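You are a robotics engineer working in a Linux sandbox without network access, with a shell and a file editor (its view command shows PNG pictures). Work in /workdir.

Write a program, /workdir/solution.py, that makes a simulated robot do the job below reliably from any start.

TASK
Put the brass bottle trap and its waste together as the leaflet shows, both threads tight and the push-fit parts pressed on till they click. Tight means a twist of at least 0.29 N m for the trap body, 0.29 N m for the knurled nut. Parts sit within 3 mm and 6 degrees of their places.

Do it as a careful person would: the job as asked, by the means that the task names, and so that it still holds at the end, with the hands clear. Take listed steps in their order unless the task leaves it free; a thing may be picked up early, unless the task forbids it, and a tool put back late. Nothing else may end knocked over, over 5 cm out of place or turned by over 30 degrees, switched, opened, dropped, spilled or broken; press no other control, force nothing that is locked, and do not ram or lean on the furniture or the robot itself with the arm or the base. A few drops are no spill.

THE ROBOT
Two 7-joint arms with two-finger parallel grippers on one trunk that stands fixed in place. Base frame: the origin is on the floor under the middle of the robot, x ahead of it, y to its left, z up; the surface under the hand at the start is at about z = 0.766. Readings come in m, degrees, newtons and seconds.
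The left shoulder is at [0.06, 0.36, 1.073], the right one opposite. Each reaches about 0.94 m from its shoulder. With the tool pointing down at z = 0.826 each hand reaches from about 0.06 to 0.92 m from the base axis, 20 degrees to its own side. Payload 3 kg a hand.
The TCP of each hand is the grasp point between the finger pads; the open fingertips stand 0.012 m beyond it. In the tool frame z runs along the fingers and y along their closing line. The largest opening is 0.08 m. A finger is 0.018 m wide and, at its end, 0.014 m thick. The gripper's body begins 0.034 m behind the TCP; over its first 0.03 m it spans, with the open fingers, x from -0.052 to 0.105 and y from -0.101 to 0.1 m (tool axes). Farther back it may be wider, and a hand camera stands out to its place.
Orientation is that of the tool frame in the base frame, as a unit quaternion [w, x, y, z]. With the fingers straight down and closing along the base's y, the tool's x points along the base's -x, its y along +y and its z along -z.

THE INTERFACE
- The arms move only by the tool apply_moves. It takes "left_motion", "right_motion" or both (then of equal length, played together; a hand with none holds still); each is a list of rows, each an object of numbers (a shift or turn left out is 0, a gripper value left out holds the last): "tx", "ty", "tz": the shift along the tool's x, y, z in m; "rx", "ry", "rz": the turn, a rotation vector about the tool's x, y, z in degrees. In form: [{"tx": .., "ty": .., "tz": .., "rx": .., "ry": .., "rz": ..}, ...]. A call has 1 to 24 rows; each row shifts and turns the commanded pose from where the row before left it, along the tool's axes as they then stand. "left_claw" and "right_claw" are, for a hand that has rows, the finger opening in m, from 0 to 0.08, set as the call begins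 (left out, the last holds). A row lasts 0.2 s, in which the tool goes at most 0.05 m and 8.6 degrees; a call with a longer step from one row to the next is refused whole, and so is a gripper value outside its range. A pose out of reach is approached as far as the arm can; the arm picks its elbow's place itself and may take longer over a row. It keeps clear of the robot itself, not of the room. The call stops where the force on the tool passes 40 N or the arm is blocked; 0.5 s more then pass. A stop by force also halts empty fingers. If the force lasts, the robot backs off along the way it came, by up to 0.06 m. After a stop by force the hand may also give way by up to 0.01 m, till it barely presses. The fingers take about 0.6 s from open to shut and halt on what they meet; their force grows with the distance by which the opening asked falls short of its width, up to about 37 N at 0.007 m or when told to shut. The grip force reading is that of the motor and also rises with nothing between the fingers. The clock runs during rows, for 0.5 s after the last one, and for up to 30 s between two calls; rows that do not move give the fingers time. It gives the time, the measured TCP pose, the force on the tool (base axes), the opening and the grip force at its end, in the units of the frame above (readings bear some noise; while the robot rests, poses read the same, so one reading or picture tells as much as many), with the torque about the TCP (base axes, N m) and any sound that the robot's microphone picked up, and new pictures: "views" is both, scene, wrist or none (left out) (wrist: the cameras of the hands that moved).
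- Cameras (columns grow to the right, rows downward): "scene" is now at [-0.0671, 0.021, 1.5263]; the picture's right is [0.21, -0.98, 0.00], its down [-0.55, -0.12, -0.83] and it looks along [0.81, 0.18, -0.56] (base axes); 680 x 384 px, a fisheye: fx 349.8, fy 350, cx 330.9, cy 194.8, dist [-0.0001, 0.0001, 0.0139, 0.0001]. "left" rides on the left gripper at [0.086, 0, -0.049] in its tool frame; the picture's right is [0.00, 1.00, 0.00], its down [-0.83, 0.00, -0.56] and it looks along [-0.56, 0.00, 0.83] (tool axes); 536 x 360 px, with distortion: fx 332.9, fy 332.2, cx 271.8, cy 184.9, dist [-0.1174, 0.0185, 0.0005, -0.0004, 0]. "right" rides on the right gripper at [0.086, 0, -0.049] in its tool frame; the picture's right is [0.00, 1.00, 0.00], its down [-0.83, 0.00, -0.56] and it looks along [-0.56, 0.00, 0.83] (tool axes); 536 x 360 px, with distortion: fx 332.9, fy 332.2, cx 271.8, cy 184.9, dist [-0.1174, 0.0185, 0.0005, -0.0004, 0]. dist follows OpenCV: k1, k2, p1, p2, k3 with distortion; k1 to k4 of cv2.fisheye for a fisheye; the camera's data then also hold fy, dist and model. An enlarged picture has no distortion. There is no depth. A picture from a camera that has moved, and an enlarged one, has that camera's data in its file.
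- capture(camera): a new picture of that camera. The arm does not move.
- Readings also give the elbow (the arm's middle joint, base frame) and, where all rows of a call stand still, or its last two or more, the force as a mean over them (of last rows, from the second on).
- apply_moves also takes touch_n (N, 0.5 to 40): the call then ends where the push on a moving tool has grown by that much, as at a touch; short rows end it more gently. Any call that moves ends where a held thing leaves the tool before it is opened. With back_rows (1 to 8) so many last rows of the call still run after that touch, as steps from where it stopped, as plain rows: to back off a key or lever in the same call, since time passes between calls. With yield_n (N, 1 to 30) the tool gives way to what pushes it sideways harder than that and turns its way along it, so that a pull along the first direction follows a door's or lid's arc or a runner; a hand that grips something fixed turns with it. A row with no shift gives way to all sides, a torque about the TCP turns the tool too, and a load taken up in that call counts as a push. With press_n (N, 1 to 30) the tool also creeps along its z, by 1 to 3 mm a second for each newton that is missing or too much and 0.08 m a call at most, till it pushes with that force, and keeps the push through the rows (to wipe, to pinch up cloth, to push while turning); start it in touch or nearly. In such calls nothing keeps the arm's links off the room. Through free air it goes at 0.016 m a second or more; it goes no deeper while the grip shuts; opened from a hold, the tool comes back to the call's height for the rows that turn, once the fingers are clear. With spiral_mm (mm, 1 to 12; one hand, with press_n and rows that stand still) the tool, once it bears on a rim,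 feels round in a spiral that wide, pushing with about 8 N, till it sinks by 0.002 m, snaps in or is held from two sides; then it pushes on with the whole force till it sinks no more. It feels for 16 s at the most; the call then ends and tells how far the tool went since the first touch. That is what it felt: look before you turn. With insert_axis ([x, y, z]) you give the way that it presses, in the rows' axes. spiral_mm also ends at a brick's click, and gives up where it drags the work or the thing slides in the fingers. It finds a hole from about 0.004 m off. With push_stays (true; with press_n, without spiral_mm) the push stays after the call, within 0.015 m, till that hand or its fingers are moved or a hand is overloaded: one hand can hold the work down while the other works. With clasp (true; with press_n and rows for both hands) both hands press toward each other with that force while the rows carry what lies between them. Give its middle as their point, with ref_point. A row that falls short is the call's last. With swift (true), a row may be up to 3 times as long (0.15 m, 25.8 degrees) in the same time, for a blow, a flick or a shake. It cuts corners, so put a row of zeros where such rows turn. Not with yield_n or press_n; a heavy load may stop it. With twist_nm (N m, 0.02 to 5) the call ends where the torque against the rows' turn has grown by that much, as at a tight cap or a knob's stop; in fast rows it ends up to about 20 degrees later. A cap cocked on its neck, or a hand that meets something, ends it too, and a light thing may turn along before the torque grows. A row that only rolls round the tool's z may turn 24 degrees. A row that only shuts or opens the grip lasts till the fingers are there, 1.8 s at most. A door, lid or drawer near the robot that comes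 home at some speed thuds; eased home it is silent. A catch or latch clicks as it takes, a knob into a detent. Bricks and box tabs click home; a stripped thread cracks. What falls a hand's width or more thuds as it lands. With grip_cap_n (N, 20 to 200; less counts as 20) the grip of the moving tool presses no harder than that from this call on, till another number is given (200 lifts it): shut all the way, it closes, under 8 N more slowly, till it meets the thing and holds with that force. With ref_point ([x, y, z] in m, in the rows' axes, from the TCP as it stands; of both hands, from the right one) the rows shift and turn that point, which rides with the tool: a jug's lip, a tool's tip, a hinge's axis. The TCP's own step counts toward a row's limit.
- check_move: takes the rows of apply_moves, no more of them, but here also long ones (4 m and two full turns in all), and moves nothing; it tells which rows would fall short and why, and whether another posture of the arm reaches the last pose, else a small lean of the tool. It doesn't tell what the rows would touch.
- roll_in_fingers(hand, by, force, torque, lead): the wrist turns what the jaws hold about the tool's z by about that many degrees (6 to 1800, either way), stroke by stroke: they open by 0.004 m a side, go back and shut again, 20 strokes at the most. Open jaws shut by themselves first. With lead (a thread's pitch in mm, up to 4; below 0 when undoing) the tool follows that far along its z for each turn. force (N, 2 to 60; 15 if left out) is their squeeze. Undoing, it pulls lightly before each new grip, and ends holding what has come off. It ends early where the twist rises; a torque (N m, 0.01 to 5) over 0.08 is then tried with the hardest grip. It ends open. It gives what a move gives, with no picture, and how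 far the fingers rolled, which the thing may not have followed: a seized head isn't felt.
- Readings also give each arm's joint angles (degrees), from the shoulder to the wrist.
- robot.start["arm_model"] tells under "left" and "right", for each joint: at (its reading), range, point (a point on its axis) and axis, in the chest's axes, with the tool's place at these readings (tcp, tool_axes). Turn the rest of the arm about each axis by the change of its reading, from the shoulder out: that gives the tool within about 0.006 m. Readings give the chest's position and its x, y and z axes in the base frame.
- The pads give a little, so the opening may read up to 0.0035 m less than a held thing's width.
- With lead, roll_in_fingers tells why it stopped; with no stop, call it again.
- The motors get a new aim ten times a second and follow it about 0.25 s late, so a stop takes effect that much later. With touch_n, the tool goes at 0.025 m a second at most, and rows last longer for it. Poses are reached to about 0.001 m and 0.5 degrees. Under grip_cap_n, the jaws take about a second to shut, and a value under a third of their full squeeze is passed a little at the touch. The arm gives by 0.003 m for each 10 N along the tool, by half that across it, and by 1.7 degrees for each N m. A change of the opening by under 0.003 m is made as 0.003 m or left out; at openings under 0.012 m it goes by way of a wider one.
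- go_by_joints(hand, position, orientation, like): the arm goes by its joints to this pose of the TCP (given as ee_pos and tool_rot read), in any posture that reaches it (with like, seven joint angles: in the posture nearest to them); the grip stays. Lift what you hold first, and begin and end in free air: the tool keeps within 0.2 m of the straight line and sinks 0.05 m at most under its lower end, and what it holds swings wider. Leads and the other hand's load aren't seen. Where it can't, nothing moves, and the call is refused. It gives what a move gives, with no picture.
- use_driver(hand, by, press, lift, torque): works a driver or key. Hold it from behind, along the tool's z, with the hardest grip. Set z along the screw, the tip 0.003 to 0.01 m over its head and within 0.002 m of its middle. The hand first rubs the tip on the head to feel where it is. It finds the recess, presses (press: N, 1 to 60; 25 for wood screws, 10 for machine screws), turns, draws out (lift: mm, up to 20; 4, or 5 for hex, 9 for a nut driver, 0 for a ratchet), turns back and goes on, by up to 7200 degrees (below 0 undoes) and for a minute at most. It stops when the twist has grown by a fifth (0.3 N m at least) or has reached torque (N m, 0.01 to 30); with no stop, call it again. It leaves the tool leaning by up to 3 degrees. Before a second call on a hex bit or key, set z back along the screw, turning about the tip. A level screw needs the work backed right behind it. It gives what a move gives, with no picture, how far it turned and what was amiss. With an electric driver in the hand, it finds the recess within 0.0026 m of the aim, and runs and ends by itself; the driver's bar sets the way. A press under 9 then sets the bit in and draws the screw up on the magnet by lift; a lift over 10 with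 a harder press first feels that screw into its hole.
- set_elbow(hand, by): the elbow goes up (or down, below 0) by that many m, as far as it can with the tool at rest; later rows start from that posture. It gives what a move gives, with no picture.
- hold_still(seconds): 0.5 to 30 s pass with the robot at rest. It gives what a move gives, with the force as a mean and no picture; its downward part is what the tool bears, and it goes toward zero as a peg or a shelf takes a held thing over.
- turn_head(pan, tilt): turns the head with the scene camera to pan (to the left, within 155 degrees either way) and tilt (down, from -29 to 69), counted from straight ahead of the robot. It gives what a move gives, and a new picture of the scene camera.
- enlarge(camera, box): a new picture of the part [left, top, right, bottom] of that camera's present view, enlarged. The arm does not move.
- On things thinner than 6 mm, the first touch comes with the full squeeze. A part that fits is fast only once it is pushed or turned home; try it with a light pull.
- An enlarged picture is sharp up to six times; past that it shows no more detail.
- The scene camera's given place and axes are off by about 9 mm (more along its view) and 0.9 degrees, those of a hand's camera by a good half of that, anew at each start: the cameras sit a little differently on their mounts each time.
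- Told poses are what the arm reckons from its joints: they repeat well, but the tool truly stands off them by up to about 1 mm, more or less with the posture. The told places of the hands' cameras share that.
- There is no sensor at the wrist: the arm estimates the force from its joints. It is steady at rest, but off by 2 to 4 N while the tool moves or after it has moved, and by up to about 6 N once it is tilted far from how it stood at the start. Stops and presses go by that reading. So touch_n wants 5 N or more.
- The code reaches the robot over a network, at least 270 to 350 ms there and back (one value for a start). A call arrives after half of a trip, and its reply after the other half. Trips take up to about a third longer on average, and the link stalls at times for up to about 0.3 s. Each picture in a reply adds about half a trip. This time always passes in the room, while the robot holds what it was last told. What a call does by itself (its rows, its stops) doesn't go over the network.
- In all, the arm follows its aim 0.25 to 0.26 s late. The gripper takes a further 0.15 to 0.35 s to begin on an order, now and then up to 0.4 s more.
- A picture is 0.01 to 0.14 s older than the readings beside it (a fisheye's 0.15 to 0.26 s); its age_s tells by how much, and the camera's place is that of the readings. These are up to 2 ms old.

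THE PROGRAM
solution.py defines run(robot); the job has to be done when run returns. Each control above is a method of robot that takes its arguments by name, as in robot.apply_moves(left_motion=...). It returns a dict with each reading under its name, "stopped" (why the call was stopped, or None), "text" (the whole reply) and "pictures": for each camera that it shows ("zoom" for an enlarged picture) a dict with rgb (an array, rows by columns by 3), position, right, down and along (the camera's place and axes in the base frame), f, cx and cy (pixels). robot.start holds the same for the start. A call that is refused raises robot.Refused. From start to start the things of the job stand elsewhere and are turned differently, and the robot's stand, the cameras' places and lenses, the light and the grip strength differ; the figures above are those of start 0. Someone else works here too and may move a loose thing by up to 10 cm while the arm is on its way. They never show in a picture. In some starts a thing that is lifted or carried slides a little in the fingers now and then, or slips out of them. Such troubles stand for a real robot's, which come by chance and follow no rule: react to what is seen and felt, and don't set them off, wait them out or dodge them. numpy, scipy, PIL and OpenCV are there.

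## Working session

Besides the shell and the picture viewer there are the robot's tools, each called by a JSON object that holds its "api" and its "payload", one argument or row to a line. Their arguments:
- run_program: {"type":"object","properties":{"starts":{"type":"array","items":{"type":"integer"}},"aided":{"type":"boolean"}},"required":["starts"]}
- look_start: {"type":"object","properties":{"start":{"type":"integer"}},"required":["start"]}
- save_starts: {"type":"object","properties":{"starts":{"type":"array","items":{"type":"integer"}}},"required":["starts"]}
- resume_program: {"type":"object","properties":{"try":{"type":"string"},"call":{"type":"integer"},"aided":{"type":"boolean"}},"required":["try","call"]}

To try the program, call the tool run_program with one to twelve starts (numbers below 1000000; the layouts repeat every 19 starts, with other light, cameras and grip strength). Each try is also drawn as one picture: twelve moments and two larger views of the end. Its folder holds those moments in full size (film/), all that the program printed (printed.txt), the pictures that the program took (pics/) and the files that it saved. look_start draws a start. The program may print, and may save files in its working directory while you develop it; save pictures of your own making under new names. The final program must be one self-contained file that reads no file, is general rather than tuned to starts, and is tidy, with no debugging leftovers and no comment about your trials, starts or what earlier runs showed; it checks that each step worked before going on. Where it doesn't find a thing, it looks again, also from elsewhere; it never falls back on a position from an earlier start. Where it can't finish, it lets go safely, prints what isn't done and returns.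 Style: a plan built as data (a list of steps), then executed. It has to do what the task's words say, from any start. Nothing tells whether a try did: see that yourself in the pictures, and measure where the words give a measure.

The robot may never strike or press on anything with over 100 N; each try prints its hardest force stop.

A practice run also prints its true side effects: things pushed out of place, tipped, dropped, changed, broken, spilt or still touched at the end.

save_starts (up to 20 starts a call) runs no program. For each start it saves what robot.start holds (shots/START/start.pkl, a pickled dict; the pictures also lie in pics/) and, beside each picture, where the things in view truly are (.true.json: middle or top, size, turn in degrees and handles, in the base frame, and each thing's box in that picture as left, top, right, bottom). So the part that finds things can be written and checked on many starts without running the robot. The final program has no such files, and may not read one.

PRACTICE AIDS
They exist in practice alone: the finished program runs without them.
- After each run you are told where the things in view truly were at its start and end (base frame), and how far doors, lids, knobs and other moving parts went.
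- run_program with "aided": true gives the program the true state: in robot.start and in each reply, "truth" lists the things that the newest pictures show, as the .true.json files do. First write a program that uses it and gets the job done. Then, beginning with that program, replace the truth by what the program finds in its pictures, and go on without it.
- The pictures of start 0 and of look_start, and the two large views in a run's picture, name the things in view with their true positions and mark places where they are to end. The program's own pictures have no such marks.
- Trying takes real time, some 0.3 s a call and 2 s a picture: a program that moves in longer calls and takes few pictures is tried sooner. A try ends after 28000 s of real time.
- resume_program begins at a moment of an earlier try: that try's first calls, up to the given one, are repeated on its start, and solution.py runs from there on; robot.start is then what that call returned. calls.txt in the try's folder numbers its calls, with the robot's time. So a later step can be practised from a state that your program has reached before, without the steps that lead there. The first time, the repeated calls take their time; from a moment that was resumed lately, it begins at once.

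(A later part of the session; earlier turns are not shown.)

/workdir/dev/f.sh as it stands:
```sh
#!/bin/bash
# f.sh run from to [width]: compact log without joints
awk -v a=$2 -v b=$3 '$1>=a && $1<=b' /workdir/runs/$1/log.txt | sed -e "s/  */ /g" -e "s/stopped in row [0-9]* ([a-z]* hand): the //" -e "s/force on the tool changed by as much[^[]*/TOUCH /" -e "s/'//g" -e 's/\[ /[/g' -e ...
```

```bash
cd /workdir; dev/f.sh 022_start116 32 80 230; ls runs/022_start116/v00*.jpg
```

```text
32 78 SURVEY black seal mid [524.7 258.83 785.5 ] lean 0.0 head 0.0 foot 783.0
32 78 SURVEY trap body mid [680.66 290.14 808. ] lean 0.0 head -80.2 foot 775.0
32 78 SURVEY inlet tube mid [427.15 85.97 781.7 ] lean 90.0 head 0.9 foot 781.7
32 78 SURVEY blue washer mid [601.43 269.18 786.4 ] lean 0.0 head 0.0 foot 783.0
32 78 SURVEY knurled nut mid [622.74 -66.69 784.5 ] lean 0.0 head 0.0 foot 775.0
32 78 SURVEY waste body mid [533.98 -1.81 800. ] lean 0.0 head 0.0 foot 775.0
32 78 SURVEY white seal mid [534.96 -92.31 786. ] lean 0.0 head 0.0 foot 783.0
32 78 SURVEY flange mid [536.73 -183.51 784. ] lean 0.0 head 0.0 foot 775.0
32 78 SURVEY hair catcher mid [619.64 8.7 793. ] lean 0.0 head 0.0 foot 775.0
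32 78 SURVEY dome mid [625.09 -157.55 783.5 ] lean 0.0 head 0.0 foot 775.0
32 78 ===== 3 put the black seal on the bottle cpu 139 real 1212
33 119 go_by l 0 [512.7 238.1 878. ] y-30.1 l0.1 F [-0.6 -0.6 0.1] w30.0  
34 121 l 1 {_claw: 0.0189} [512.9 238.4 878.1] y-30.3 l0.1 F [-0.4 -0.9 -0.1] w19.1  
35 121 EXAMINE black seal 0.78 0.78 mid [527.56 259.51 785.5 ] lean 0.0 head 0.0 foot 783.0 TRUE [0.528 0.26 0.785] yaw -90.0 tilt 0 z [0.783 0.788]
36 125 l 2 [515.6 239.1 824.3] y-30.3 l0.1 F [0.1 -0.9 -0.4] w19.1  
37 125 EXAMINE black seal 0.74 0.75 mid [528.2 259.66 785.5 ] lean 0.0 head 0.0 foot 783.0 TRUE [0.528 0.26 0.785] yaw -90.0 tilt 0 z [0.783 0.788]
38 129 l 1 [516.6 239.6 824. ] y-30.3 l0.1 F [0.1 -0.9 -0.4] w19.1  
39 132 l 8 {touch_n: 7} [516.3 239.7 798.3] y-30.3 l0.1 F [-1.0 0.0 1.8] w19.1  TOUCH 
40 134 l 2 {touch_n: 7} [516.6 239.6 798.3] y-30.3 l0.1 F [0.2 -0.7 0.5] w19.1  TOUCH 
41 137 l 1 {cap: 20 _claw: 0.0} [516.6 239.6 798.3] y-30.3 l0.1 F [0.0 -0.5 0.1] w5.0  
42 139 l 3 [516.3 239.4 828.1] y-30.3 l0.1 F [0.4 -1.7 1.3] w5.0  
43 142 l 2 [516. 239.7 888.1] y-30.3 l0.2 F [0.0 -1.4 0.0] w5.0  
44 144 go_by l 0 [567.2 105.8 907.8] y-39.8 l0.1 F [0.1 -0.3 0.2] w5.0  
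45 144 LOCATE bottle 0.63 kit [582.38 124.54 775. ] moved [-0.4 0.09] fine [0. -0.01] TRUE [0.583 0.125 0.816] yaw -90.0 tilt 0 z [0.775 0.858]
45 144 LINEUP black seal 0.69 0.59 0.70 in-hand change [1.62 0.15 1.43] foot [1.71 0.28 1.43] [2.92 -1.92 -0.04] mid [583.91 124.06 896.39] lean 3.4 head -9.8 foot 893.9 TRUE [0.583 0.125 0.897] yaw -100.0 tilt 2 z [0.893 0.901]
46 149 l 3 [565.8 106.4 876.1] y-40.0 l3.3 F [0.4 0.0 0.6] w5.0  
47 152 l 8 {touch_n: 6} [565.6 107. 870.8] y-40.0 l3.2 F [-0.5 -0.3 5.1] w5.0  
48 155 l 1 {_claw: 0.0139} [565.6 107.1 870.9] y-40.0 l3.3 F [0.5 -0.3 0.7] w13.9  
49 157 l 4 [567.9 110.4 929. ] y-40.0 l3.2 F [0.4 -0.5 -0.1] w13.9  
50 157 LOCATE bottle 0.61 kit [581.97 124.45 775. ] moved [-0.41 -0.1 ] fine [-0.06 -0.07] TRUE [0.583 0.125 0.816] yaw -90.0 tilt 0 z [0.775 0.858]
50 157 INSPECT black seal 0.55 0.72 0.70 0.70 mid [581.46 123.99 853.26] lean 23.9 head -8.8 foot 851.0 height 76.0 TRUE [0.581 0.124 0.854] yaw -98.0 tilt 24 z [0.837 0.871]
51 166 go_by l 0 [582.3 124.6 924.1] y-70.2 l0.1 F [-0.6 -0.8 0.6] w13.9  
52 168 l 1 {_claw: 0.0454} [582.3 124.6 924. ] y-70.0 l0.1 F [-0.6 -0.8 0.7] w45.9  
53 168 LOCATE bottle 0.58 kit [582.51 124.82 775. ] moved [0.54 0.37] fine [0.08 0. ] TRUE [0.583 0.125 0.816] yaw -90.0 tilt 0 z [0.775 0.858]
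54 174 l 3 [582.6 125.2 884.1] y-70.0 l0.1 F [-0.3 -0.6 1.4] w45.9  
55 180 l 24 {touch_n: 12} [582.4 124.7 860.7] y-70.0 l0.1 F [-0.4 -0.4 0.2] w45.9  
56 183 l 16 {touch_n: 12} [582.8 124.6 859.8] y-70.0 l0.2 F [-0.2 -0.3 2.2] w45.9  TOUCH 
57 185 l 2 [582.1 124.9 883.1] y-70.0 l0.1 F [-0.5 -1.0 -0.6] w45.9  
58 188 l 2 [582.7 125. 943.6] y-70.0 l0.1 F [-0.2 -1.6 0.7] w45.9  
58 188 PRESSED black seal False
59 188 LOCATE bottle 0.54 kit [582.41 124.68 775. ] moved [-0.1 -0.14] fine [0.03 -0.07] TRUE [0.583 0.125 0.816] yaw -90.0 tilt 0 z [0.775 0.858]
59 188 INSPECT black seal 0.52 0.59 0.72 0.51 mid [579.17 122.73 856.1 ] lean 26.1 head -10.8 foot 853.9 height 78.9 TRUE [0.58 0.123 0.855] yaw -95.0 tilt 27 z [0.836 0.874]
60 196 go_by l 0 [582.2 124.7 927.8] y29.9 l0.3 F [-0.2 0.7 1.0] w45.9  
61 196 LOCATE bottle 0.58 kit [582.35 124.39 775. ] moved [-0.06 -0.28] fine [0.07 0.07] TRUE [0.583 0.125 0.816] yaw -90.0 tilt 0 z [0.775 0.858]
62 200 l 3 [582.6 124.5 888.3] y29.8 l0.3 F [-0.4 -0.9 0.4] w45.9  
63 206 l 24 {touch_n: 12} [583.1 124.3 874.9] y29.9 l0.5 F [1.0 0.2 2.8] w45.9  force on the tool changed by as muc 
64 208 l 1 [581.9 124.6 886.9] y29.9 l0.2 F [0.0 -0.4 -0.5] w45.9  
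65 210 l 2 [582.4 124.9 947.5] y29.9 l0.1 F [-0.4 -0.8 -0.4] w45.9  
65 210 PRESSED black seal False
66 210 LOCATE bottle 0.58 kit [582.16 124.38 775. ] moved [-0.19 -0.01] fine [0.07 0. ] TRUE [0.583 0.125 0.816] yaw -90.0 tilt 0 z [0.775 0.858]
66 210 INSPECT black seal 0.59 0.67 0.66 0.77 mid [579.16 122.48 855.64] lean 27.0 head -13.4 foot 853.4 height 78.4 TRUE [0.58 0.123 0.855] yaw -95.0 tilt 26 z [0.837 0.873]
67 218 go_by l 0 [581.9 124.4 927.5] y-60.1 l0.1 F [-0.9 -0.9 -0.2] w45.9  
68 218 LOCATE bottle 0.52 kit [582.39 123.54 775. ] moved [0.23 -0.85] fine [-0.6 0.22] TRUE [0.583 0.125 0.816] yaw -90.0 tilt 0 z [0.775 0.858]
69 222 l 3 [582.2 123.4 887.5] y-60.1 l0.1 F [-1.5 -0.8 1.0] w45.9  
70 228 l 24 {touch_n: 12} [582.9 123.8 864. ] y-60.1 l0.0 F [0.8 -0.8 1.0] w45.9  
71 233 l 19 {touch_n: 12} [583. 123.8 858.3] y-60.3 l0.5 F [1.2 -0.7 1.6] w46.2  force on the tool changed by as muc 
72 235 l 2 [582.7 123.8 887.9] y-60.3 l0.3 F [-1.3 -0.4 -0.1] w45.9  
73 237 l 2 [582.3 124.1 947.8] y-60.1 l0.2 F [0.0 -1.1 0.7] w45.9  
73 237 PRESSED black seal True
74 237 LOCATE bottle 0.50 kit [583.3 123.65 775. ] moved [0.91 0.11] fine [0. 0.] TRUE [0.583 0.125 0.816] yaw -90.0 tilt 0 z [0.775 0.858]
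74 237 INSPECT black seal 0.50 0.58 0.41 0.60 None TRUE [0.576 0.121 0.855] yaw -94.0 tilt 32 z [0.833 0.877]
75 245 go_by l 0 [583.3 123.5 938.4] y50.1 l0.1 F [-0.4 -0.1 0.7] w45.9  
76 245 LOCATE bottle 0.55 kit [583.1 124.28 775. ] moved [-0.2 0.63] fine [0.02 0.05] TRUE [0.583 0.125 0.816] yaw -90.0 tilt 0 z [0.775 0.858]
76 245 INSPECT black seal 0.57 0.62 0.66 0.69 None TRUE [0.576 0.121 0.855] yaw -94.0 tilt 32 z [0.833 0.877]
76 245 PRINT Trying to put the black seal on the bottle: it is not seen on the trap
77 245 LOCATE bottle 0.55 kit [583.14 124.16 775. ] moved [0.04 -0.12] fine [0.08 -0.02] TRUE [0.583 0.125 0.816] yaw -90.0 tilt 0 z [0.775 0.858]
77 245 INSPECT black seal 0.58 0.77 0.55 0.74 None TRUE [0.576 0.121 0.855] yaw -94.0 tilt 32 z [0.833 0.877]
78 258 go_by l 0 [583.2 124. 938.1] y-49.9 l0.2 F [-0.3 -2.2 0.3] w45.9  
79 258 LOCATE bottle 0.53 kit [582.22 124.71 775. ] moved [-0.92 0.55] fine [0. -0.04] TRUE [0.583 0.125 0.816] yaw -90.0 tilt 0 z [0.775 0.858]
79 258 INSPECT black seal 0.43 0.57 0.52 0.58 None TRUE [0.576 0.121 0.855] yaw -94.0 tilt 32 z [0.833 0.877]
80 265 go_by l 0 [329.5 410.1 1080.1] y-0.1 l0.3 F [0.5 -0.3 0.6] w45.9  
runs/022_start116/v0029_survey.jpg
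runs/022_start116/v0030_survey.jpg
runs/022_start116/v0031_survey.jpg
runs/022_start116/v0032_survey.jpg
runs/022_start116/v0035_examine.jpg
runs/022_start116/v0037_examine.jpg
runs/022_start116/v0045_lineup.jpg
runs/022_start116/v0050_inspect.jpg
runs/022_start116/v0059_inspect.jpg
runs/022_start116/v0066_inspect.jpg
runs/022_start116/v0074_inspect.jpg
runs/022_start116/v0076_inspect.jpg
runs/022_start116/v0077_inspect.jpg
runs/022_start116/v0079_inspect.jpg
runs/022_start116/v0082_survey.jpg
runs/022_start116/v0083_survey.jpg
runs/022_start116/v0084_survey.jpg
runs/022_start116/v0085_survey.jpg
runs/022_start116/v0087_survey.jpg
runs/022_start116/v0091_examine.jpg
runs/022_start116/v0095_survey.jpg
runs/022_start116/v0096_survey.jpg
runs/022_start116/v0097_survey.jpg
runs/022_start116/v0098_survey.jpg
```

```bash
cd /workdir; cat dev/t_prof2.py dev/kk.py dev/mont.py dev/t_col.py; cat runs/022_start118/printed.txt | head
```

```text
from kk import *
import cProfile,pstats,time
fs=sorted(glob.glob('/workdir/runs/018_start9/k*_survey.pkl'))[:4];ds=[load(f) for f in fs]
b=Bench.__new__(Bench);b.room=Room(ds[0]['state']['kit']);b.misses=[]
pr=cProfile.Profile();t=time.process_time();t1=time.time();pr.enable();b.survey([d['view'] for d in ds],LOOSE_PARTS);pr.disable();print(time.process_time()-t,time.time()-t1)
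pstats.Stats(pr).sort_stats('cumtime').print_stats(22)
for p,T in b.room.loose.items(): print(p.name,p.middle(T)*1e3)
print(ds[0]['view'].rgb.shape,len(b.room.spots()))
"""load kept views with the current source"""
import sys,pickle,glob,numpy as np,cv2,types
src=''.join(open(f).read() for f in sorted(glob.glob('/workdir/src/[a-i]_*.py')))
S=types.ModuleType('S');sys.modules['S']=S;exec(compile(src,'S','exec'),S.__dict__)
globals().update({k:v for k,v in S.__dict__.items() if not k.startswith('__')})
np.set_printoptions(precision=2,suppress=True,linewidth=200)
PARTS={p.name:p for p in [BOTTLE]+LOOSE_PARTS}
NAMES={"bottle":"trap bottle","flange":"waste flange","dome":"waste dome"}
def load(f):
    d=pickle.load(open(f,'rb'));v=View.__new__(View);v.__dict__.update(d['view']);d['view']=v;return d
def truth(d,part):
    for t in d['truth'] or []:
        if t['name']==NAMES.get(part.name,part.name): return t
def draw(view,items,k=3,crop=None):
    im=cv2.resize(view.rgb,None,fx=k,fy=k,interpolation=cv2.INTER_CUBIC);us=[]
    for (part,T,bl),c in zip(items,[(255,0,255),(0,255,0),(0,255,255)]*3):
        u=view.project(outline(view,part,T,bl,4)[0]);us.append(u)
        for p in u: cv2.circle(im,(int((k*p[0]+(k-1)/2)*8),int((k*p[1]+(k-1)/2)*8)),8,c,-1,cv2.LINE_AA,shift=3)
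    if crop is not None:
        lo=np.maximum(us[0].min(0)*k-crop,0).astype(int);hi=(us[0].max(0)*k+crop).astype(int);im=im[lo[1]:hi[1],lo[0]:hi[0]]
    return im
def show(ims,W=1000):
    for i,im in enumerate(ims): cv2.imwrite('/tmp/_m%d.png'%i,im[...,::-1])
    import subprocess;subprocess.run(['python3','/workdir/dev/mont.py',str(W)]+['/tmp/_m%d.png'%i for i in range(len(ims))])
import sys,cv2,numpy as np
W=int(sys.argv[1]);ims=[cv2.imread(f) for f in sys.argv[2:]];cols=max(1,2040//W);out=[]
H=max(int(i.shape[0]*W/max(i.shape[1],i.shape[0])) for i in ims)
for i in ims:
    k=W/max(i.shape[:2]);i=cv2.resize(i,None,fx=k,fy=k,interpolation=cv2.INTER_AREA)[:H,:W];c=np.zeros((H,W,3),np.uint8);c[:i.shape[0],:i.shape[1]]=i;out.append(c)
cols=min(cols,len(out))
while len(out)%cols: out.append(0*out[0])
cv2.imwrite('/workdir/pics/s.png',np.vstack([np.hstack(out[i:i+cols]) for i in range(0,len(out),cols)]))
from kk import *
import sys
rows={}
def tl(v,P):
    image=cv2.GaussianBlur(v.rgb.astype(np.float32)+3,(0,0),1);tint,light=image[...,2]/image[...,0]/v.grey,image[...,0]/np.median(image[...,0])
    u=np.clip(np.round(v.project(P)),0,v.size-1).astype(int);return tint[u[:,1],u[:,0]],light[u[:,1],u[:,0]]
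order=[s for s in PLAN if isinstance(s,PutOn)]
for f in sorted(glob.glob('/workdir/runs/%s*/k*_inspect.pkl'%sys.argv[1])):
    d=load(f);part=PARTS[d['part']];v=d['view'];t=truth(d,part);st=d['after']
    if t is None or t['foot_top_z'][0]<.83: continue
    bl=[(s_,st['tool']@p) for s_,p in fingers(st['width'])]+[s for n,T in st['fitted'].items() if n!=part.name for s in PARTS[n].solids(st['kit']@T)]
    T=shift(np.r_[st['kit'][:2,3],t['foot_top_z'][0]])@turn(Z*-90)
    def stat(part,T,bl):
        sk=apply(T,part.shape.skin(.004));sk=sk[v.shows(sk)&unhidden(v,sk,part.solids(T)+bl)];a,b=tl(v,sk);return np.r_[np.percentile(a,[30,50,70]),np.percentile(b,[30,50,70])]
    rows.setdefault(part.name,[]).append(stat(part,T,bl))
    i=[s.part for s in order].index(part)
    if i+1<len(order):
        n=order[i+1];rows.setdefault('absent '+n.part.name,[]).append(stat(n.part,shift(np.r_[st['kit'][:2,3],.775+n.rest*MM])@turn(Z*-90),bl+part.solids(T)))
for k,r in sorted(rows.items(),key=lambda a:a[0].replace('absent ','')+a[0]): r=np.array(r);print('%-20s'%k,len(r),'min',r.min(0),'max',r.max(0))
```

```bash
cd /workdir; r=runs/022_start116; python3 dev/mont.py 660 $r/v0045_lineup.jpg $r/v0050_inspect.jpg $r/v0059_inspect.jpg $r/v0074_inspect.jpg $r/v0076_inspect.jpg $r/v0170_inspect.jpg; ls $r/*inspect.jpg | tr '\n' ' '
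```

```text
runs/022_start116/v0050_inspect.jpg runs/022_start116/v0059_inspect.jpg runs/022_start116/v0066_inspect.jpg runs/022_start116/v0074_inspect.jpg runs/022_start116/v0076_inspect.jpg runs/022_start116/v0077_inspect.jpg runs/022_start116/v0079_inspect.jpg runs/022_start116/v0171_inspect.jpg runs/022_start116/v0172_inspect.jpg runs/022_start116/v0210_inspect.jpg runs/022_start116/v0320_inspect.jpg runs/022_start116/v0337_inspect.jpg runs/022_start116/v0354_inspect.jpg runs/022_start116/v0371_inspect.jpg [ WARN:0@0.078] global loadsave.cpp:275 findDecoder imread_('runs/022_start116/v0170_inspect.jpg'): can't open/read file: check file path/integrity
Traceback (most recent call last):
  File "/workdir/dev/mont.py", line 3, in <module>
    H=max(int(i.shape[0]*W/max(i.shape[1],i.shape[0])) for i in ims)
  File "/workdir/dev/mont.py", line 3, in <genexpr>
    H=max(int(i.shape[0]*W/max(i.shape[1],i.shape[0])) for i in ims)
              ^^^^^^^
AttributeError: 'NoneType' object has no attribute 'shape'
```

View /workdir/pics/s.png

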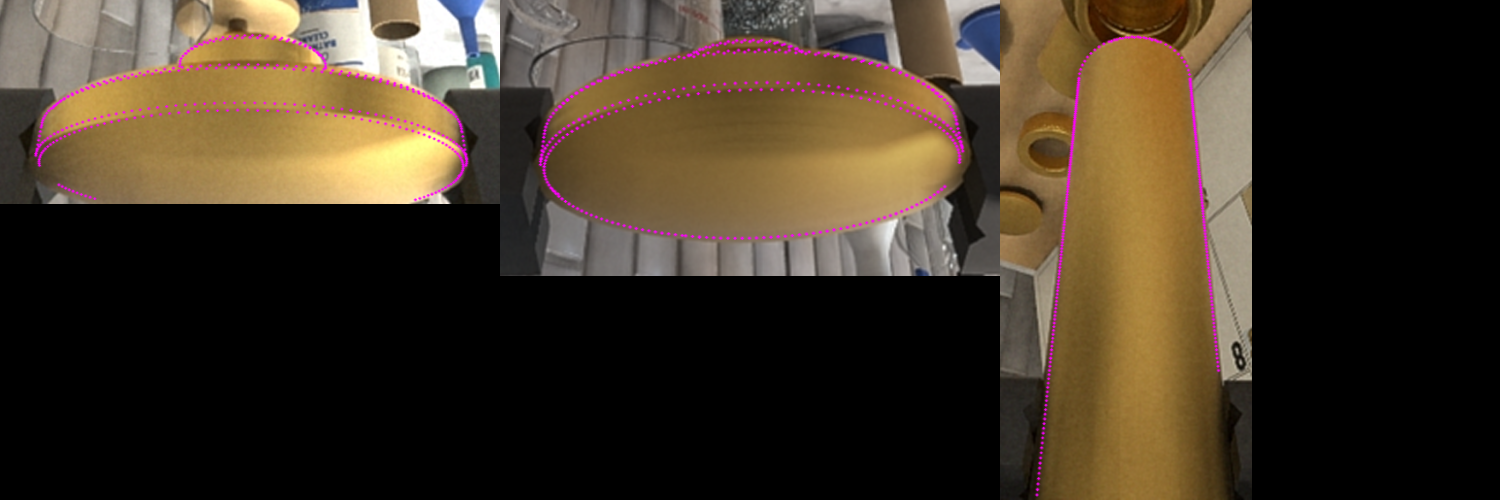

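```bash
cd /workdir; r=runs/022_start116; python3 dev/mont.py 660 $r/v0045_lineup.jpg $r/v0050_inspect.jpg $r/v0059_inspect.jpg $r/v0074_inspect.jpg $r/v0076_inspect.jpg $r/v0171_inspect.jpg
```

```text
(no output)
```

View /workdir/pics/s.png

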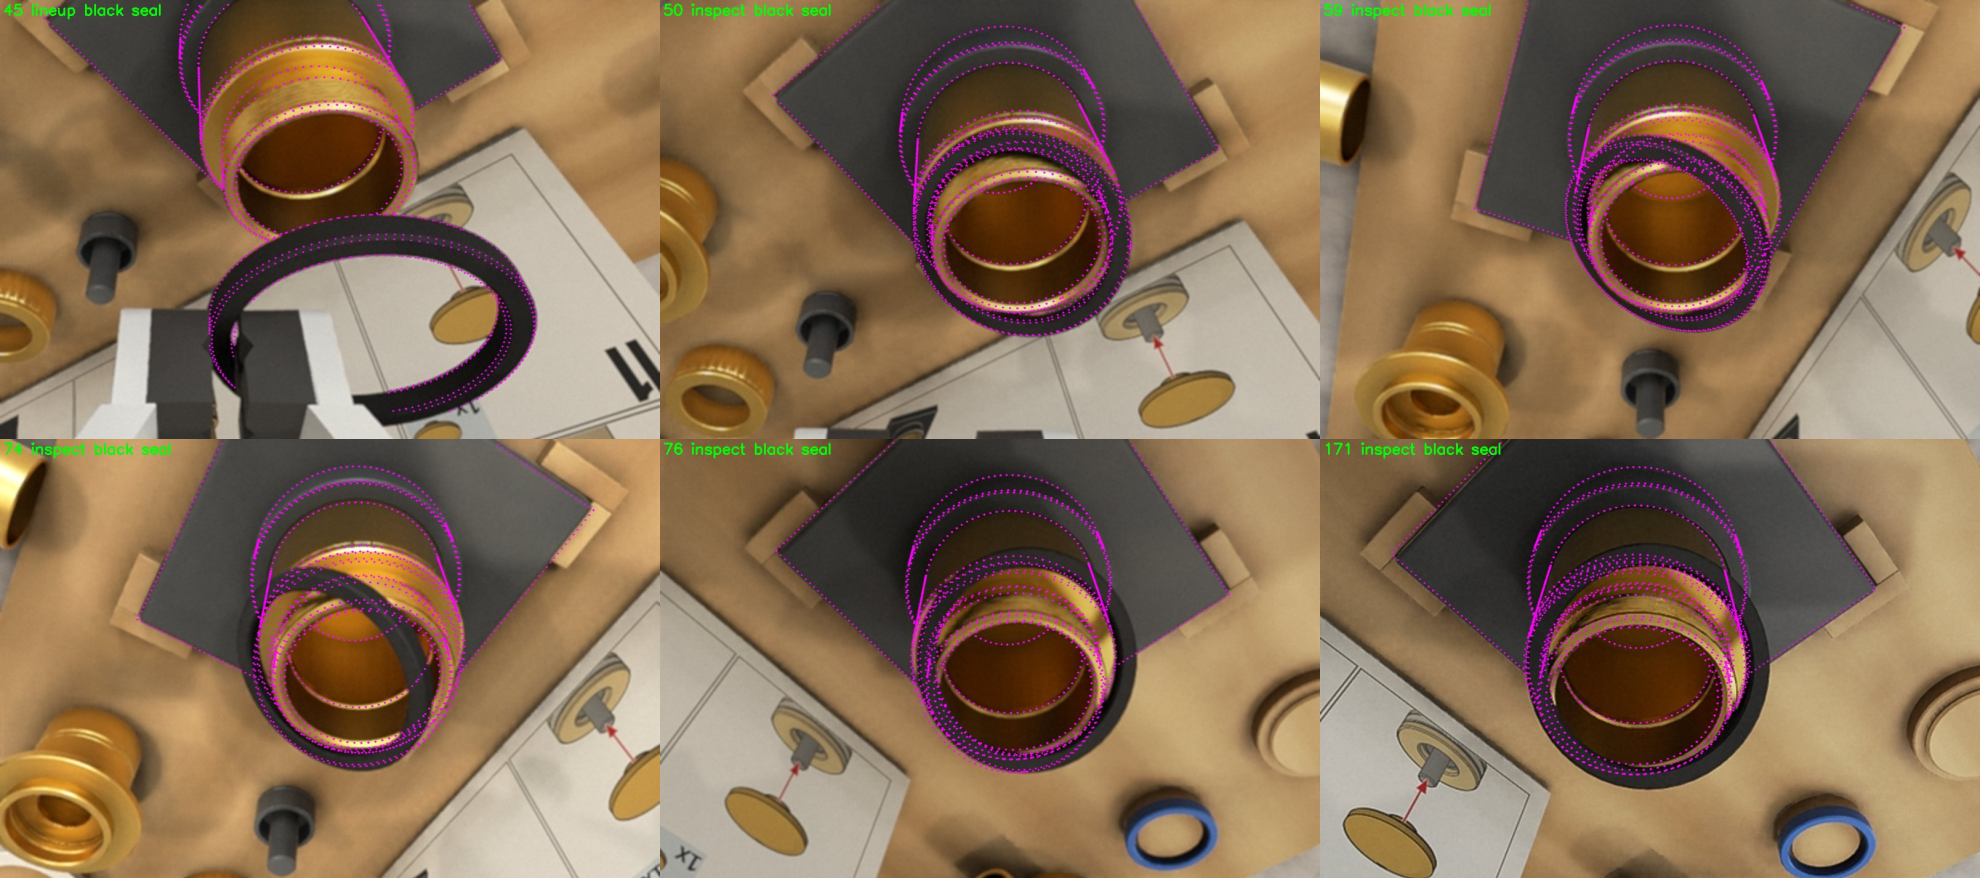

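```bash
cd /workdir; for r in runs/01[5-9]_* runs/02*; do [ -f $r/log.txt ] && grep -H -E "(LINEUP|INSPECT|PRESSED) (black|white) seal" $r/log.txt | head -12 | sed -e 's/runs.//; s/.log.txt: */ /; s/  */ /g; s/in-hand change/ihc/; s/foot \[[^]]*\]//; s/head [-0-9.]* foot [0-9.]*//; s/yaw [-0-9.]* //; s/ seal//' | cut -c1-190; done
```

```text
017_start0 45 134 LINEUP black 0.68 0.54 0.71 ihc [2.43 0.71 0.01]  [ 0.1 0.1 -0.01] mid [586.31 127.54 895.36] lean 0.1  TRUE [0.584, 0.127, 0.895] tilt 1 z [0.892, 0.898]
017_start0 50 144 INSPECT black 0.70 0.70 0.70 0.70 mid [583.51 126.46 846.84] lean 0.0  height 69.4 TRUE [0.584, 0.125, 0.843] tilt 0 z [0.841, 0.846]
017_start0 57 163 PRESSED black
017_start0 58 163 INSPECT black 0.68 0.70 0.69 0.70 mid [584.86 126.67 845.48] lean 0.0  height 68.1 TRUE [0.584, 0.125, 0.843] tilt 0 z [0.841, 0.846]
017_start0 64 180 PRESSED black
017_start0 65 180 INSPECT black 0.73 0.75 0.73 0.74 mid [584.44 125.64 845.44] lean 0.0  height 68.0 TRUE [0.584, 0.125, 0.843] tilt 0 z [0.841, 0.846]
017_start0 71 197 PRESSED black
017_start0 72 197 INSPECT black 0.67 0.69 0.70 0.67 mid [584.76 126.17 846.25] lean 0.0  height 68.9 TRUE [0.584, 0.125, 0.843] tilt 0 z [0.841, 0.846]
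017_start0 82 223 INSPECT black 0.54 0.55 0.61 0.56 mid [585.62 127.13 850.6 ] lean 12.7  height 73.3 TRUE [0.583, 0.125, 0.847] tilt 4 z [0.843, 0.851]
017_start0 83 223 INSPECT black 0.52 0.60 0.59 0.59 mid [585.49 126.94 850.73] lean 13.3  height 73.4 TRUE [0.583, 0.125, 0.847] tilt 4 z [0.843, 0.851]
017_start0 90 246 PRESSED black
017_start0 91 246 INSPECT black 0.68 0.71 0.72 0.72 mid [583.59 127.44 850.61] lean 0.0  height 73.2 TRUE [0.583, 0.125, 0.847] tilt 4 z [0.843, 0.851]
017_start1 45 133 LINEUP black 0.69 0.69 0.68 ihc [-1.05 1.25 0.14]  [ 0.8 0.22 -0.02] mid [580.29 76.64 895.6 ] lean 0.7  TRUE [0.582, 0.076, 0.895] tilt 1 z [0.893, 0.898]
017_start1 51 144 INSPECT black 0.66 0.66 0.65 0.67 mid [580.75 75.64 845.41] lean 0.0  height 68.0 TRUE [0.583, 0.075, 0.843] tilt 0 z [0.841, 0.846]
017_start1 58 161 PRESSED black
017_start1 59 161 INSPECT black 0.67 0.71 0.68 0.71 mid [581.95 75.55 844.94] lean 0.0  height 67.5 TRUE [0.583, 0.075, 0.843] tilt 0 z [0.841, 0.846]
017_start9 45 135 LINEUP black 0.71 0.61 0.73 ihc [ 2.51 -0.12 1.19]  [ 2.18 -1.95 -0.05] mid [686.42 74.38 896.95] lean 2.8  TRUE [0.684, 0.075, 0.897] tilt 2 z [0.893, 0.9]
017_start9 50 144 INSPECT black 0.65 0.69 0.68 0.66 mid [682.98 75.08 845.73] lean 0.0  height 68.0 TRUE [0.682, 0.075, 0.843] tilt 0 z [0.841, 0.846]
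017_start9 57 162 PRESSED black
017_start9 58 162 INSPECT black 0.71 0.71 0.70 0.71 mid [683.48 75.85 845.85] lean 0.0  height 68.2 TRUE [0.682, 0.075, 0.843] tilt 0 z [0.841, 0.846]
017_start9 64 180 PRESSED black
017_start9 65 180 INSPECT black 0.64 0.65 0.58 0.64 mid [683.18 74.57 845.23] lean 0.0  height 67.5 TRUE [0.682, 0.075, 0.843] tilt 0 z [0.841, 0.846]
018_start0 46 136 LINEUP black 0.72 0.60 0.72 ihc [2.09 0.75 0.67]  [ 0.7 -1.59 -0.02] mid [586.29 127.78 895.93] lean 1.9  TRUE [0.585, 0.127, 0.897] tilt 1 z [0.893, 0.9]
018_start0 52 148 INSPECT black 0.63 0.66 0.65 0.64 mid [583.49 126.98 844.28] lean 0.0  height 66.9 TRUE [0.583, 0.126, 0.843] tilt 0 z [0.841, 0.846]
018_start0 338 947 LINEUP white 0.57 0.60 0.60 ihc [0.05 0.8 0.12]  [ 0.8 -0.37 -0.01] mid [ 585.83 125.09 1049.94] lean 0.7  TRUE [0.585, 0.125, 1.05] tilt 0 z [1.047, 1.053]
018_start0 343 957 INSPECT white 0.72 0.73 0.70 0.73 None TRUE [0.584, 0.126, 1.009] tilt 0 z [1.006, 1.012]
018_start0 344 957 INSPECT white 0.72 0.73 0.72 0.68 None TRUE [0.584, 0.126, 1.009] tilt 0 z [1.006, 1.012]
018_start0 385 1075 INSPECT white 0.73 0.73 0.73 0.73 mid [ 583.7 125.29 1010.28] lean 0.0  height 232.4 TRUE [0.584, 0.126, 1.009] tilt 0 z [1.006, 1.012]
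018_start0 386 1075 INSPECT white 0.72 0.72 0.72 0.72 None TRUE [0.584, 0.126, 1.009] tilt 0 z [1.006, 1.012]
018_start0 387 1075 INSPECT white 0.72 0.73 0.73 0.73 None TRUE [0.584, 0.126, 1.009] tilt 0 z [1.006, 1.012]
018_start0 407 1147 INSPECT white 0.72 0.72 0.72 0.72 mid [ 583.73 125.15 1010.14] lean 0.0  height 232.2 TRUE [0.584, 0.126, 1.009] tilt 0 z [1.006, 1.012]
018_start0 408 1147 INSPECT white 0.72 0.73 0.72 0.73 None TRUE [0.584, 0.126, 1.009] tilt 0 z [1.006, 1.012]
018_start1 46 133 LINEUP black 0.69 0.64 0.67 ihc [-1.96 0.92 -0.69]  [-0.52 1.86 0.03] mid [579.76 75.69 895.12] lean 1.8  TRUE [0.582, 0.075, 0.895] tilt 2 z [0.891, 0.899]
018_start1 51 141 INSPECT black 0.66 0.68 0.68 0.65 mid [581.46 74.93 845.19] lean 0.0  height 67.8 TRUE [0.583, 0.075, 0.843] tilt 0 z [0.841, 0.846]
018_start1 341 888 LINEUP white 0.63 0.58 0.62 ihc [-0.65 0.53 0.15]  [0.59 0.03 0.01] mid [ 580.85 72.22 1049.79] lean 0.3  TRUE [0.581, 0.072, 1.05] tilt 0 z [1.047, 1.053]
018_start1 346 898 INSPECT white 0.71 0.72 0.73 0.71 None TRUE [0.582, 0.076, 1.009] tilt 0 z [1.006, 1.012]
018_start1 347 898 INSPECT white 0.71 0.72 0.72 0.72 None TRUE [0.582, 0.076, 1.009] tilt 0 z [1.006, 1.012]
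018_start1 367 956 INSPECT white 0.66 0.67 0.66 0.67 mid [ 581.04 75.99 1010.51] lean 0.0  height 232.6 TRUE [0.582, 0.076, 1.009] tilt 0 z [1.006, 1.012]
018_start1 368 956 INSPECT white 0.66 0.67 0.68 0.67 None TRUE [0.582, 0.076, 1.009] tilt 0 z [1.006, 1.012]
018_start1 369 956 INSPECT white 0.67 0.67 0.67 0.67 None TRUE [0.582, 0.076, 1.009] tilt 0 z [1.006, 1.012]
018_start1 389 1020 INSPECT white 0.70 0.70 0.70 0.70 mid [ 581.01 75.82 1010.47] lean 0.0  height 232.6 TRUE [0.582, 0.076, 1.009] tilt 0 z [1.006, 1.012]
018_start1 390 1020 INSPECT white 0.67 0.68 0.68 0.68 None TRUE [0.582, 0.076, 1.009] tilt 0 z [1.006, 1.012]
018_start12 46 135 LINEUP black 0.71 0.62 0.71 ihc [2.38 0.09 1.2 ]  [ 2.1 -2.03 -0.05] mid [686.69 124.82 896.77] lean 2.9  TRUE [0.685, 0.125, 0.897] tilt 2 z [0.894, 0.901]
018_start12 51 144 INSPECT black 0.67 0.67 0.67 0.67 mid [683.61 124.44 844.17] lean 0.0  height 66.6 TRUE [0.683, 0.125, 0.843] tilt 0 z [0.841, 0.846]
018_start12 365 1047 LINEUP white 0.54 0.50 0.47 ihc [ 2.16 -0.13 0.54]  [ 0.77 -1.08 0. ] mid [ 689.32 125.86 1050.49] lean 1.2  TRUE [0.687, 0.125, 1.051] tilt 1 z [1.047, 1.055]
018_start12 368 1053 INSPECT white 0.62 0.60 0.47 0.52 mid [ 686.47 125.14 1009.25] lean 0.0  height 231.1 TRUE [0.685, 0.124, 1.009] tilt 0 z [1.006, 1.012]
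018_start12 369 1053 INSPECT white 0.62 0.59 0.53 0.60 mid [ 686.6 125.13 1008.98] lean 0.0  height 230.9 TRUE [0.685, 0.124, 1.009] tilt 0 z [1.006, 1.012]
018_start2 46 130 LINEUP black 0.71 0.56 0.69 ihc [1.51 1.7 0.64]  [ 1.01 -1.22 -0.03] mid [585.2 127.22 895.55] lean 1.6  TRUE [0.584, 0.126, 0.897] tilt 1 z [0.894, 0.9]
018_start2 51 140 INSPECT black 0.65 0.65 0.67 0.72 mid [586.05 124.85 840.7 ] lean 15.7  height 64.3 TRUE [0.583, 0.125, 0.843] tilt 0 z [0.841, 0.846]
018_start2 58 159 PRESSED black True
018_start2 59 159 INSPECT black 0.66 0.60 0.70 0.69 mid [584.54 125.78 842.84] lean 0.0  height 66.3 TRUE [0.583, 0.125, 0.843] tilt 0 z [0.841, 0.846]
018_start3 46 131 LINEUP black 0.64 0.60 0.66 ihc [0.2 0.54 0.95]  [ 0.74 -2.19 -0.05] mid [584.89 -23.91 896.35] lean 2.3  TRUE [0.584, -0.024, 0.896] tilt 1 z [0.893, 0.899]
018_start3 51 140 INSPECT black 0.65 0.65 0.64 0.63 mid [584.33 -23.66 845.21] lean 0.0  height 67.4 TRUE [0.584, -0.025, 0.843] tilt 0 z [0.841, 0.846]
018_start3 334 902 LINEUP white 0.60 0.62 0.65 ihc [-0.48 0.25 0.64]  [ 1.01 1.2 -0.04] mid [ 582.65 -24.61 1050.77] lean 1.6  TRUE [0.583, -0.025, 1.051] tilt 1 z [1.048, 1.054]
018_start3 339 913 INSPECT white 0.66 0.60 0.66 0.67 None TRUE [0.583, -0.025, 1.009] tilt 0 z [1.006, 1.012]
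018_start3 340 913 INSPECT white 0.67 0.65 0.61 0.66 None TRUE [0.583, -0.025, 1.009] tilt 0 z [1.006, 1.012]
018_start9 46 138 LINEUP black 0.72 0.60 0.72 ihc [ 2.3 -0.21 1.26]  [ 1.9 -2.39 -0.07] mid [686.48 73.92 897.04] lean 3.3  TRUE [0.685, 0.075, 0.897] tilt 2 z [0.893, 0.901]
018_start9 51 147 INSPECT black 0.68 0.70 0.70 0.69 mid [684.3 73.77 844.98] lean 0.0  height 67.4 TRUE [0.683, 0.075, 0.843] tilt 0 z [0.841, 0.846]
018_start9 343 925 LINEUP white 0.49 0.51 0.51 ihc [-0.27 0.25 0.09]  [ 0.47 -1.39 -0.01] mid [ 684.96 77.26 1050.49] lean 1.5  TRUE [0.686, 0.076, 1.05] tilt 1 z [1.047, 1.054]
018_start9 348 936 INSPECT white 0.72 0.73 0.74 0.74 mid [ 682.83 75.09 1009.95] lean 0.0  height 231.8 TRUE [0.684, 0.074, 1.009] tilt 0 z [1.006, 1.012]
021_start12 45 124 LINEUP black 0.71 0.60 0.70 ihc [ 2.94 -0.02 0.84]  [ 1.59 -1.34 -0.02] mid [687.25 124.35 896.09] lean 2.2  TRUE [0.685, 0.124, 0.897] tilt 2 z [0.893, 0.9]
021_start12 50 132 INSPECT black 0.57 0.71 0.70 0.70 mid [684.83 124.48 851.09] lean 19.4  height 73.7 TRUE [0.683, 0.125, 0.852] tilt 17 z [0.839, 0.865]
021_start12 57 149 PRESSED black False
021_start12 58 149 INSPECT black 0.59 0.71 0.71 0.72 mid [683.95 123.05 851.82] lean 15.6  height 74.4 TRUE [0.682, 0.125, 0.853] tilt 19 z [0.838, 0.868]
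021_start12 65 170 PRESSED black True
021_start12 66 170 INSPECT black 0.71 0.73 0.57 0.72 mid [685.46 124.91 845.22] lean 0.0  height 67.7 TRUE [0.684, 0.125, 0.843] tilt 0 z [0.841, 0.846]
021_start12 303 738 LINEUP white 0.57 0.48 0.55 ihc [ 3.45 -0.69 0.21]  [-0.33 -0.96 -0. ] mid [ 690.76 122.38 1050.11] lean 0.9  TRUE [0.688, 0.122, 1.051] tilt 1 z [1.047, 1.054]
021_start12 308 747 INSPECT white 0.71 0.71 0.71 0.70 mid [ 686.93 124.65 1009.9 ] lean 0.0  height 231.9 TRUE [0.686, 0.124, 1.009] tilt 0 z [1.006, 1.012]
021_start2 45 121 LINEUP black 0.69 0.61 0.69 ihc [1.42 0.84 0.82]  [ 1.38 -1.43 -0.02] mid [584.85 126.83 895.09] lean 2.2  TRUE [0.584, 0.127, 0.896] tilt 1 z [0.893, 0.899]
021_start2 50 131 INSPECT black 0.63 0.65 0.65 0.67 mid [583.39 125.86 843.58] lean 0.0  height 67.1 TRUE [0.583, 0.126, 0.843] tilt 0 z [0.841, 0.846]
021_start2 328 816 INSPECT white 0.72 0.42 0.43 0.56 None TRUE [0.549, -0.094, 0.786] tilt 16 z [0.775, 0.797]
021_start2 330 823 INSPECT white 0.68 0.36 0.44 0.39 None TRUE [0.549, -0.094, 0.786] tilt 16 z [0.775, 0.797]
021_start2 354 877 INSPECT white 0.52 0.34 0.38 0.38 None TRUE [0.543, -0.091, 0.787] tilt 9 z [0.779, 0.795]
021_start2 356 885 INSPECT white 0.61 0.50 0.52 0.63 None TRUE [0.543, -0.091, 0.787] tilt 9 z [0.779, 0.795]
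021_start2 375 924 LINEUP white 0.49 0.40 0.51 ihc [-0.87 -1.55 0.83]  [ 3.68 -0.46 -0.02] mid [ 583.51 124.7 1049.79] lean 3.6  TRUE [0.584, 0.126, 1.05] tilt 4 z [1.045, 1.055]
021_start2 381 936 INSPECT white 0.73 0.74 0.73 0.73 mid [ 583.1 125.86 1008.19] lean 0.0  height 231.2 TRUE [0.583, 0.126, 1.009] tilt 0 z [1.006, 1.012]
021_start3 45 118 LINEUP black 0.63 0.53 0.68 ihc [2.27 0.66 0.41]  [ 0.09 -1.07 -0.02] mid [586.51 -23.78 896.2 ] lean 1.1  TRUE [0.584, -0.024, 0.897] tilt 1 z [0.894, 0.9]
021_start3 50 126 INSPECT black 0.65 0.62 0.61 0.61 mid [584.05 -24.18 845.8 ] lean 0.0  height 68.0 TRUE [0.584, -0.025, 0.843] tilt 0 z [0.841, 0.846]
021_start3 274 663 LINEUP white 0.62 0.65 0.65 ihc [-0.24 -0.13 0.39]  [ 0.74 0.66 -0.01] mid [ 582.49 -24.21 1051.14] lean 1.1  TRUE [0.583, -0.025, 1.051] tilt 0 z [1.048, 1.054]
021_start3 279 672 INSPECT white 0.65 0.64 0.62 0.61 mid [ 582.31 -24.56 1009.42] lean 0.0  height 231.1 TRUE [0.583, -0.025, 1.009] tilt 0 z [1.006, 1.012]
021_start9 45 125 LINEUP black 0.70 0.63 0.73 ihc [ 2.75 -0.42 1.22]  [ 2.22 -1.99 -0.06] mid [686.72 74.45 896.63] lean 3.2  TRUE [0.684, 0.075, 0.897] tilt 2 z [0.894, 0.901]
021_start9 50 134 INSPECT black 0.71 0.69 0.70 0.70 mid [684.31 74.27 845.35] lean 0.0  height 67.8 TRUE [0.683, 0.075, 0.843] tilt 0 z [0.841, 0.846]
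021_start9 293 706 LINEUP white 0.50 0.55 0.56 ihc [0.67 0.82 0.67]  [ 1.67 -0.38 -0.04] mid [ 684.52 77.35 1049.72] lean 1.8  TRUE [0.685, 0.076, 1.05] tilt 1 z [1.047, 1.054]
021_start9 298 715 INSPECT white 0.72 0.72 0.72 0.71 mid [ 681.46 76.17 1009.48] lean 0.0  height 231.5 TRUE [0.683, 0.075, 1.009] tilt 0 z [1.006, 1.012]
022_start116 45 144 LINEUP black 0.69 0.59 0.70 ihc [1.62 0.15 1.43]  [ 2.92 -1.92 -0.04] mid [583.91 124.06 896.39] lean 3.4  TRUE [0.583, 0.125, 0.897] tilt 2 z [0.893, 0.901]
022_start116 50 157 INSPECT black 0.55 0.72 0.70 0.70 mid [581.46 123.99 853.26] lean 23.9  height 76.0 TRUE [0.581, 0.124, 0.854] tilt 24 z [0.837, 0.871]
022_start116 58 188 PRESSED black False
022_start116 59 188 INSPECT black 0.52 0.59 0.72 0.51 mid [579.17 122.73 856.1 ] lean 26.1  height 78.9 TRUE [0.58, 0.123, 0.855] tilt 27 z [0.836, 0.874]
022_start116 65 210 PRESSED black False
022_start116 66 210 INSPECT black 0.59 0.67 0.66 0.77 mid [579.16 122.48 855.64] lean 27.0  height 78.4 TRUE [0.58, 0.123, 0.855] tilt 26 z [0.837, 0.873]
022_start116 73 237 PRESSED black True
022_start116 74 237 INSPECT black 0.50 0.58 0.41 0.60 None TRUE [0.576, 0.121, 0.855] tilt 32 z [0.833, 0.877]
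022_start116 76 245 INSPECT black 0.57 0.62 0.66 0.69 None TRUE [0.576, 0.121, 0.855] tilt 32 z [0.833, 0.877]
022_start116 77 245 INSPECT black 0.58 0.77 0.55 0.74 None TRUE [0.576, 0.121, 0.855] tilt 32 z [0.833, 0.877]
022_start116 79 258 INSPECT black 0.43 0.57 0.52 0.58 None TRUE [0.576, 0.121, 0.855] tilt 32 z [0.833, 0.877]
022_start116 171 571 INSPECT black 0.56 0.65 0.76 0.71 mid [581.9 124.86 843.49] lean 0.0  height 66.0 TRUE [0.576, 0.121, 0.855] tilt 32 z [0.833, 0.877]
022_start120 45 148 LINEUP black 0.63 0.49 0.67 ihc [ 2.76 -1.51 2.18]  [ 4.71 -2.8 -0.06] mid [686.75 124.29 897. ] lean 5.5  TRUE [0.684, 0.126, 0.898] tilt 4 z [0.893, 0.903]
022_start120 51 164 INSPECT black 0.68 0.66 0.68 0.65 mid [684.2 123.51 845.86] lean 0.0  height 68.6 TRUE [0.683, 0.125, 0.843] tilt 0 z [0.841, 0.846]
022_start120 284 911 LINEUP white 0.54 0.47 0.53 ihc [ 1.89 -0.23 0.46]  [ 0.9 -0.68 0. ] mid [ 690.65 121.98 1050.75] lean 1.1  TRUE [0.689, 0.123, 1.051] tilt 1 z [1.047, 1.054]
022_start120 289 924 INSPECT white 0.65 0.61 0.63 0.64 mid [ 687.79 123.02 1009.42] lean 0.0  height 231.6 TRUE [0.686, 0.124, 1.009] tilt 0 z [1.006, 1.012]
022_start121 45 119 LINEUP black 0.72 0.69 0.72 ihc [-0.85 -0.27 -0.23]  [-0.48 0.38 0.01] mid [581.74 23.26 895.17] lean 0.4  TRUE [0.582, 0.024, 0.896] tilt 1 z [0.893, 0.898]
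022_start121 50 132 INSPECT black 0.64 0.64 0.62 0.59 mid [582.41 24.12 844.71] lean 0.0  height 67.2 TRUE [0.583, 0.025, 0.843] tilt 0 z [0.841, 0.846]
022_start121 316 965 LINEUP white 0.59 0.51 0.59 ihc [-1.34 -0.39 0.12]  [ 1.11 -0.2 0.01] mid [ 581.89 25.85 1050.13] lean 0.9  TRUE [0.583, 0.025, 1.05] tilt 0 z [1.047, 1.053]
022_start121 321 979 INSPECT white 0.73 0.74 0.74 0.73 mid [ 581.17 25.1 1010.28] lean 0.0  height 232.3 TRUE [0.582, 0.025, 1.009] tilt 0 z [1.006, 1.012]
022_start122 52 138 LINEUP black 0.68 0.60 0.72 ihc [ 3.19 -0.55 1.48]  [ 2.28 -2.78 -0.1 ] mid [637.96 74.19 896.26] lean 3.6  TRUE [0.635, 0.075, 0.897] tilt 2 z [0.893, 0.901]
022_start122 57 151 INSPECT black 0.68 0.67 0.69 0.68 mid [633.9 75.15 845.05] lean 0.0  height 67.5 TRUE [0.633, 0.075, 0.843] tilt 0 z [0.841, 0.846]
022_start122 312 952 LINEUP white 0.47 0.46 0.47 ihc [-1.78 -1.02 -0.27]  [-0.46 -0.5 -0. ] mid [ 632.26 75.05 1050.35] lean 0.8  TRUE [0.634, 0.075, 1.05] tilt 0 z [1.047, 1.053]
022_start122 317 964 INSPECT white 0.65 0.75 0.76 0.75 mid [ 634.21 76.38 1010.04] lean 3.6  height 232.0 TRUE [0.634, 0.075, 1.012] tilt 6 z [1.005, 1.019]
022_start127 47 152 INSPECT black 0.57 0.58 0.62 0.59 None TRUE [0.596, 0.002, 0.836] tilt 82 z [0.808, 0.864]
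022_start127 49 160 INSPECT black 0.54 0.56 0.53 0.54 None TRUE [0.596, 0.002, 0.836] tilt 82 z [0.808, 0.864]
022_start127 133 492 INSPECT black 0.52 0.58 0.53 0.62 mid [582.68 23.21 842.99] lean 0.0  height 65.8 TRUE [0.596, 0.002, 0.836] tilt 82 z [0.808, 0.864]
022_start127 134 492 INSPECT black 0.53 0.50 0.52 0.51 None TRUE [0.596, 0.002, 0.836] tilt 82 z [0.808, 0.864]
022_start127 136 505 INSPECT black 0.58 0.68 0.67 0.62 None TRUE [0.596, 0.002, 0.836] tilt 82 z [0.808, 0.864]
022_start127 137 505 INSPECT black 0.60 0.61 0.76 0.63 None TRUE [0.596, 0.002, 0.836] tilt 82 z [0.808, 0.864]
022_start127 139 516 INSPECT black 0.52 0.53 0.59 0.54 mid [582.7 23.12 842.59] lean 0.0  height 65.4 TRUE [0.596, 0.002, 0.836] tilt 82 z [0.808, 0.864]
022_start127 140 516 INSPECT black 0.52 0.53 0.53 0.51 mid [582.79 23.12 842.43] lean 0.0  height 65.2 TRUE [0.596, 0.002, 0.836] tilt 82 z [0.808, 0.864]
022_start129 45 121 LINEUP black 0.71 0.58 0.71 ihc [-0.66 1.49 1.28]  [ 0.82 -3.23 0. ] mid [681.7 77.28 897.14] lean 3.3  TRUE [0.682, 0.076, 0.897] tilt 3 z [0.893, 0.902]
022_start129 50 133 INSPECT black 0.70 0.68 0.68 0.71 mid [682.62 75.81 845.3 ] lean 0.0  height 67.8 TRUE [0.683, 0.075, 0.843] tilt 0 z [0.841, 0.846]
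```

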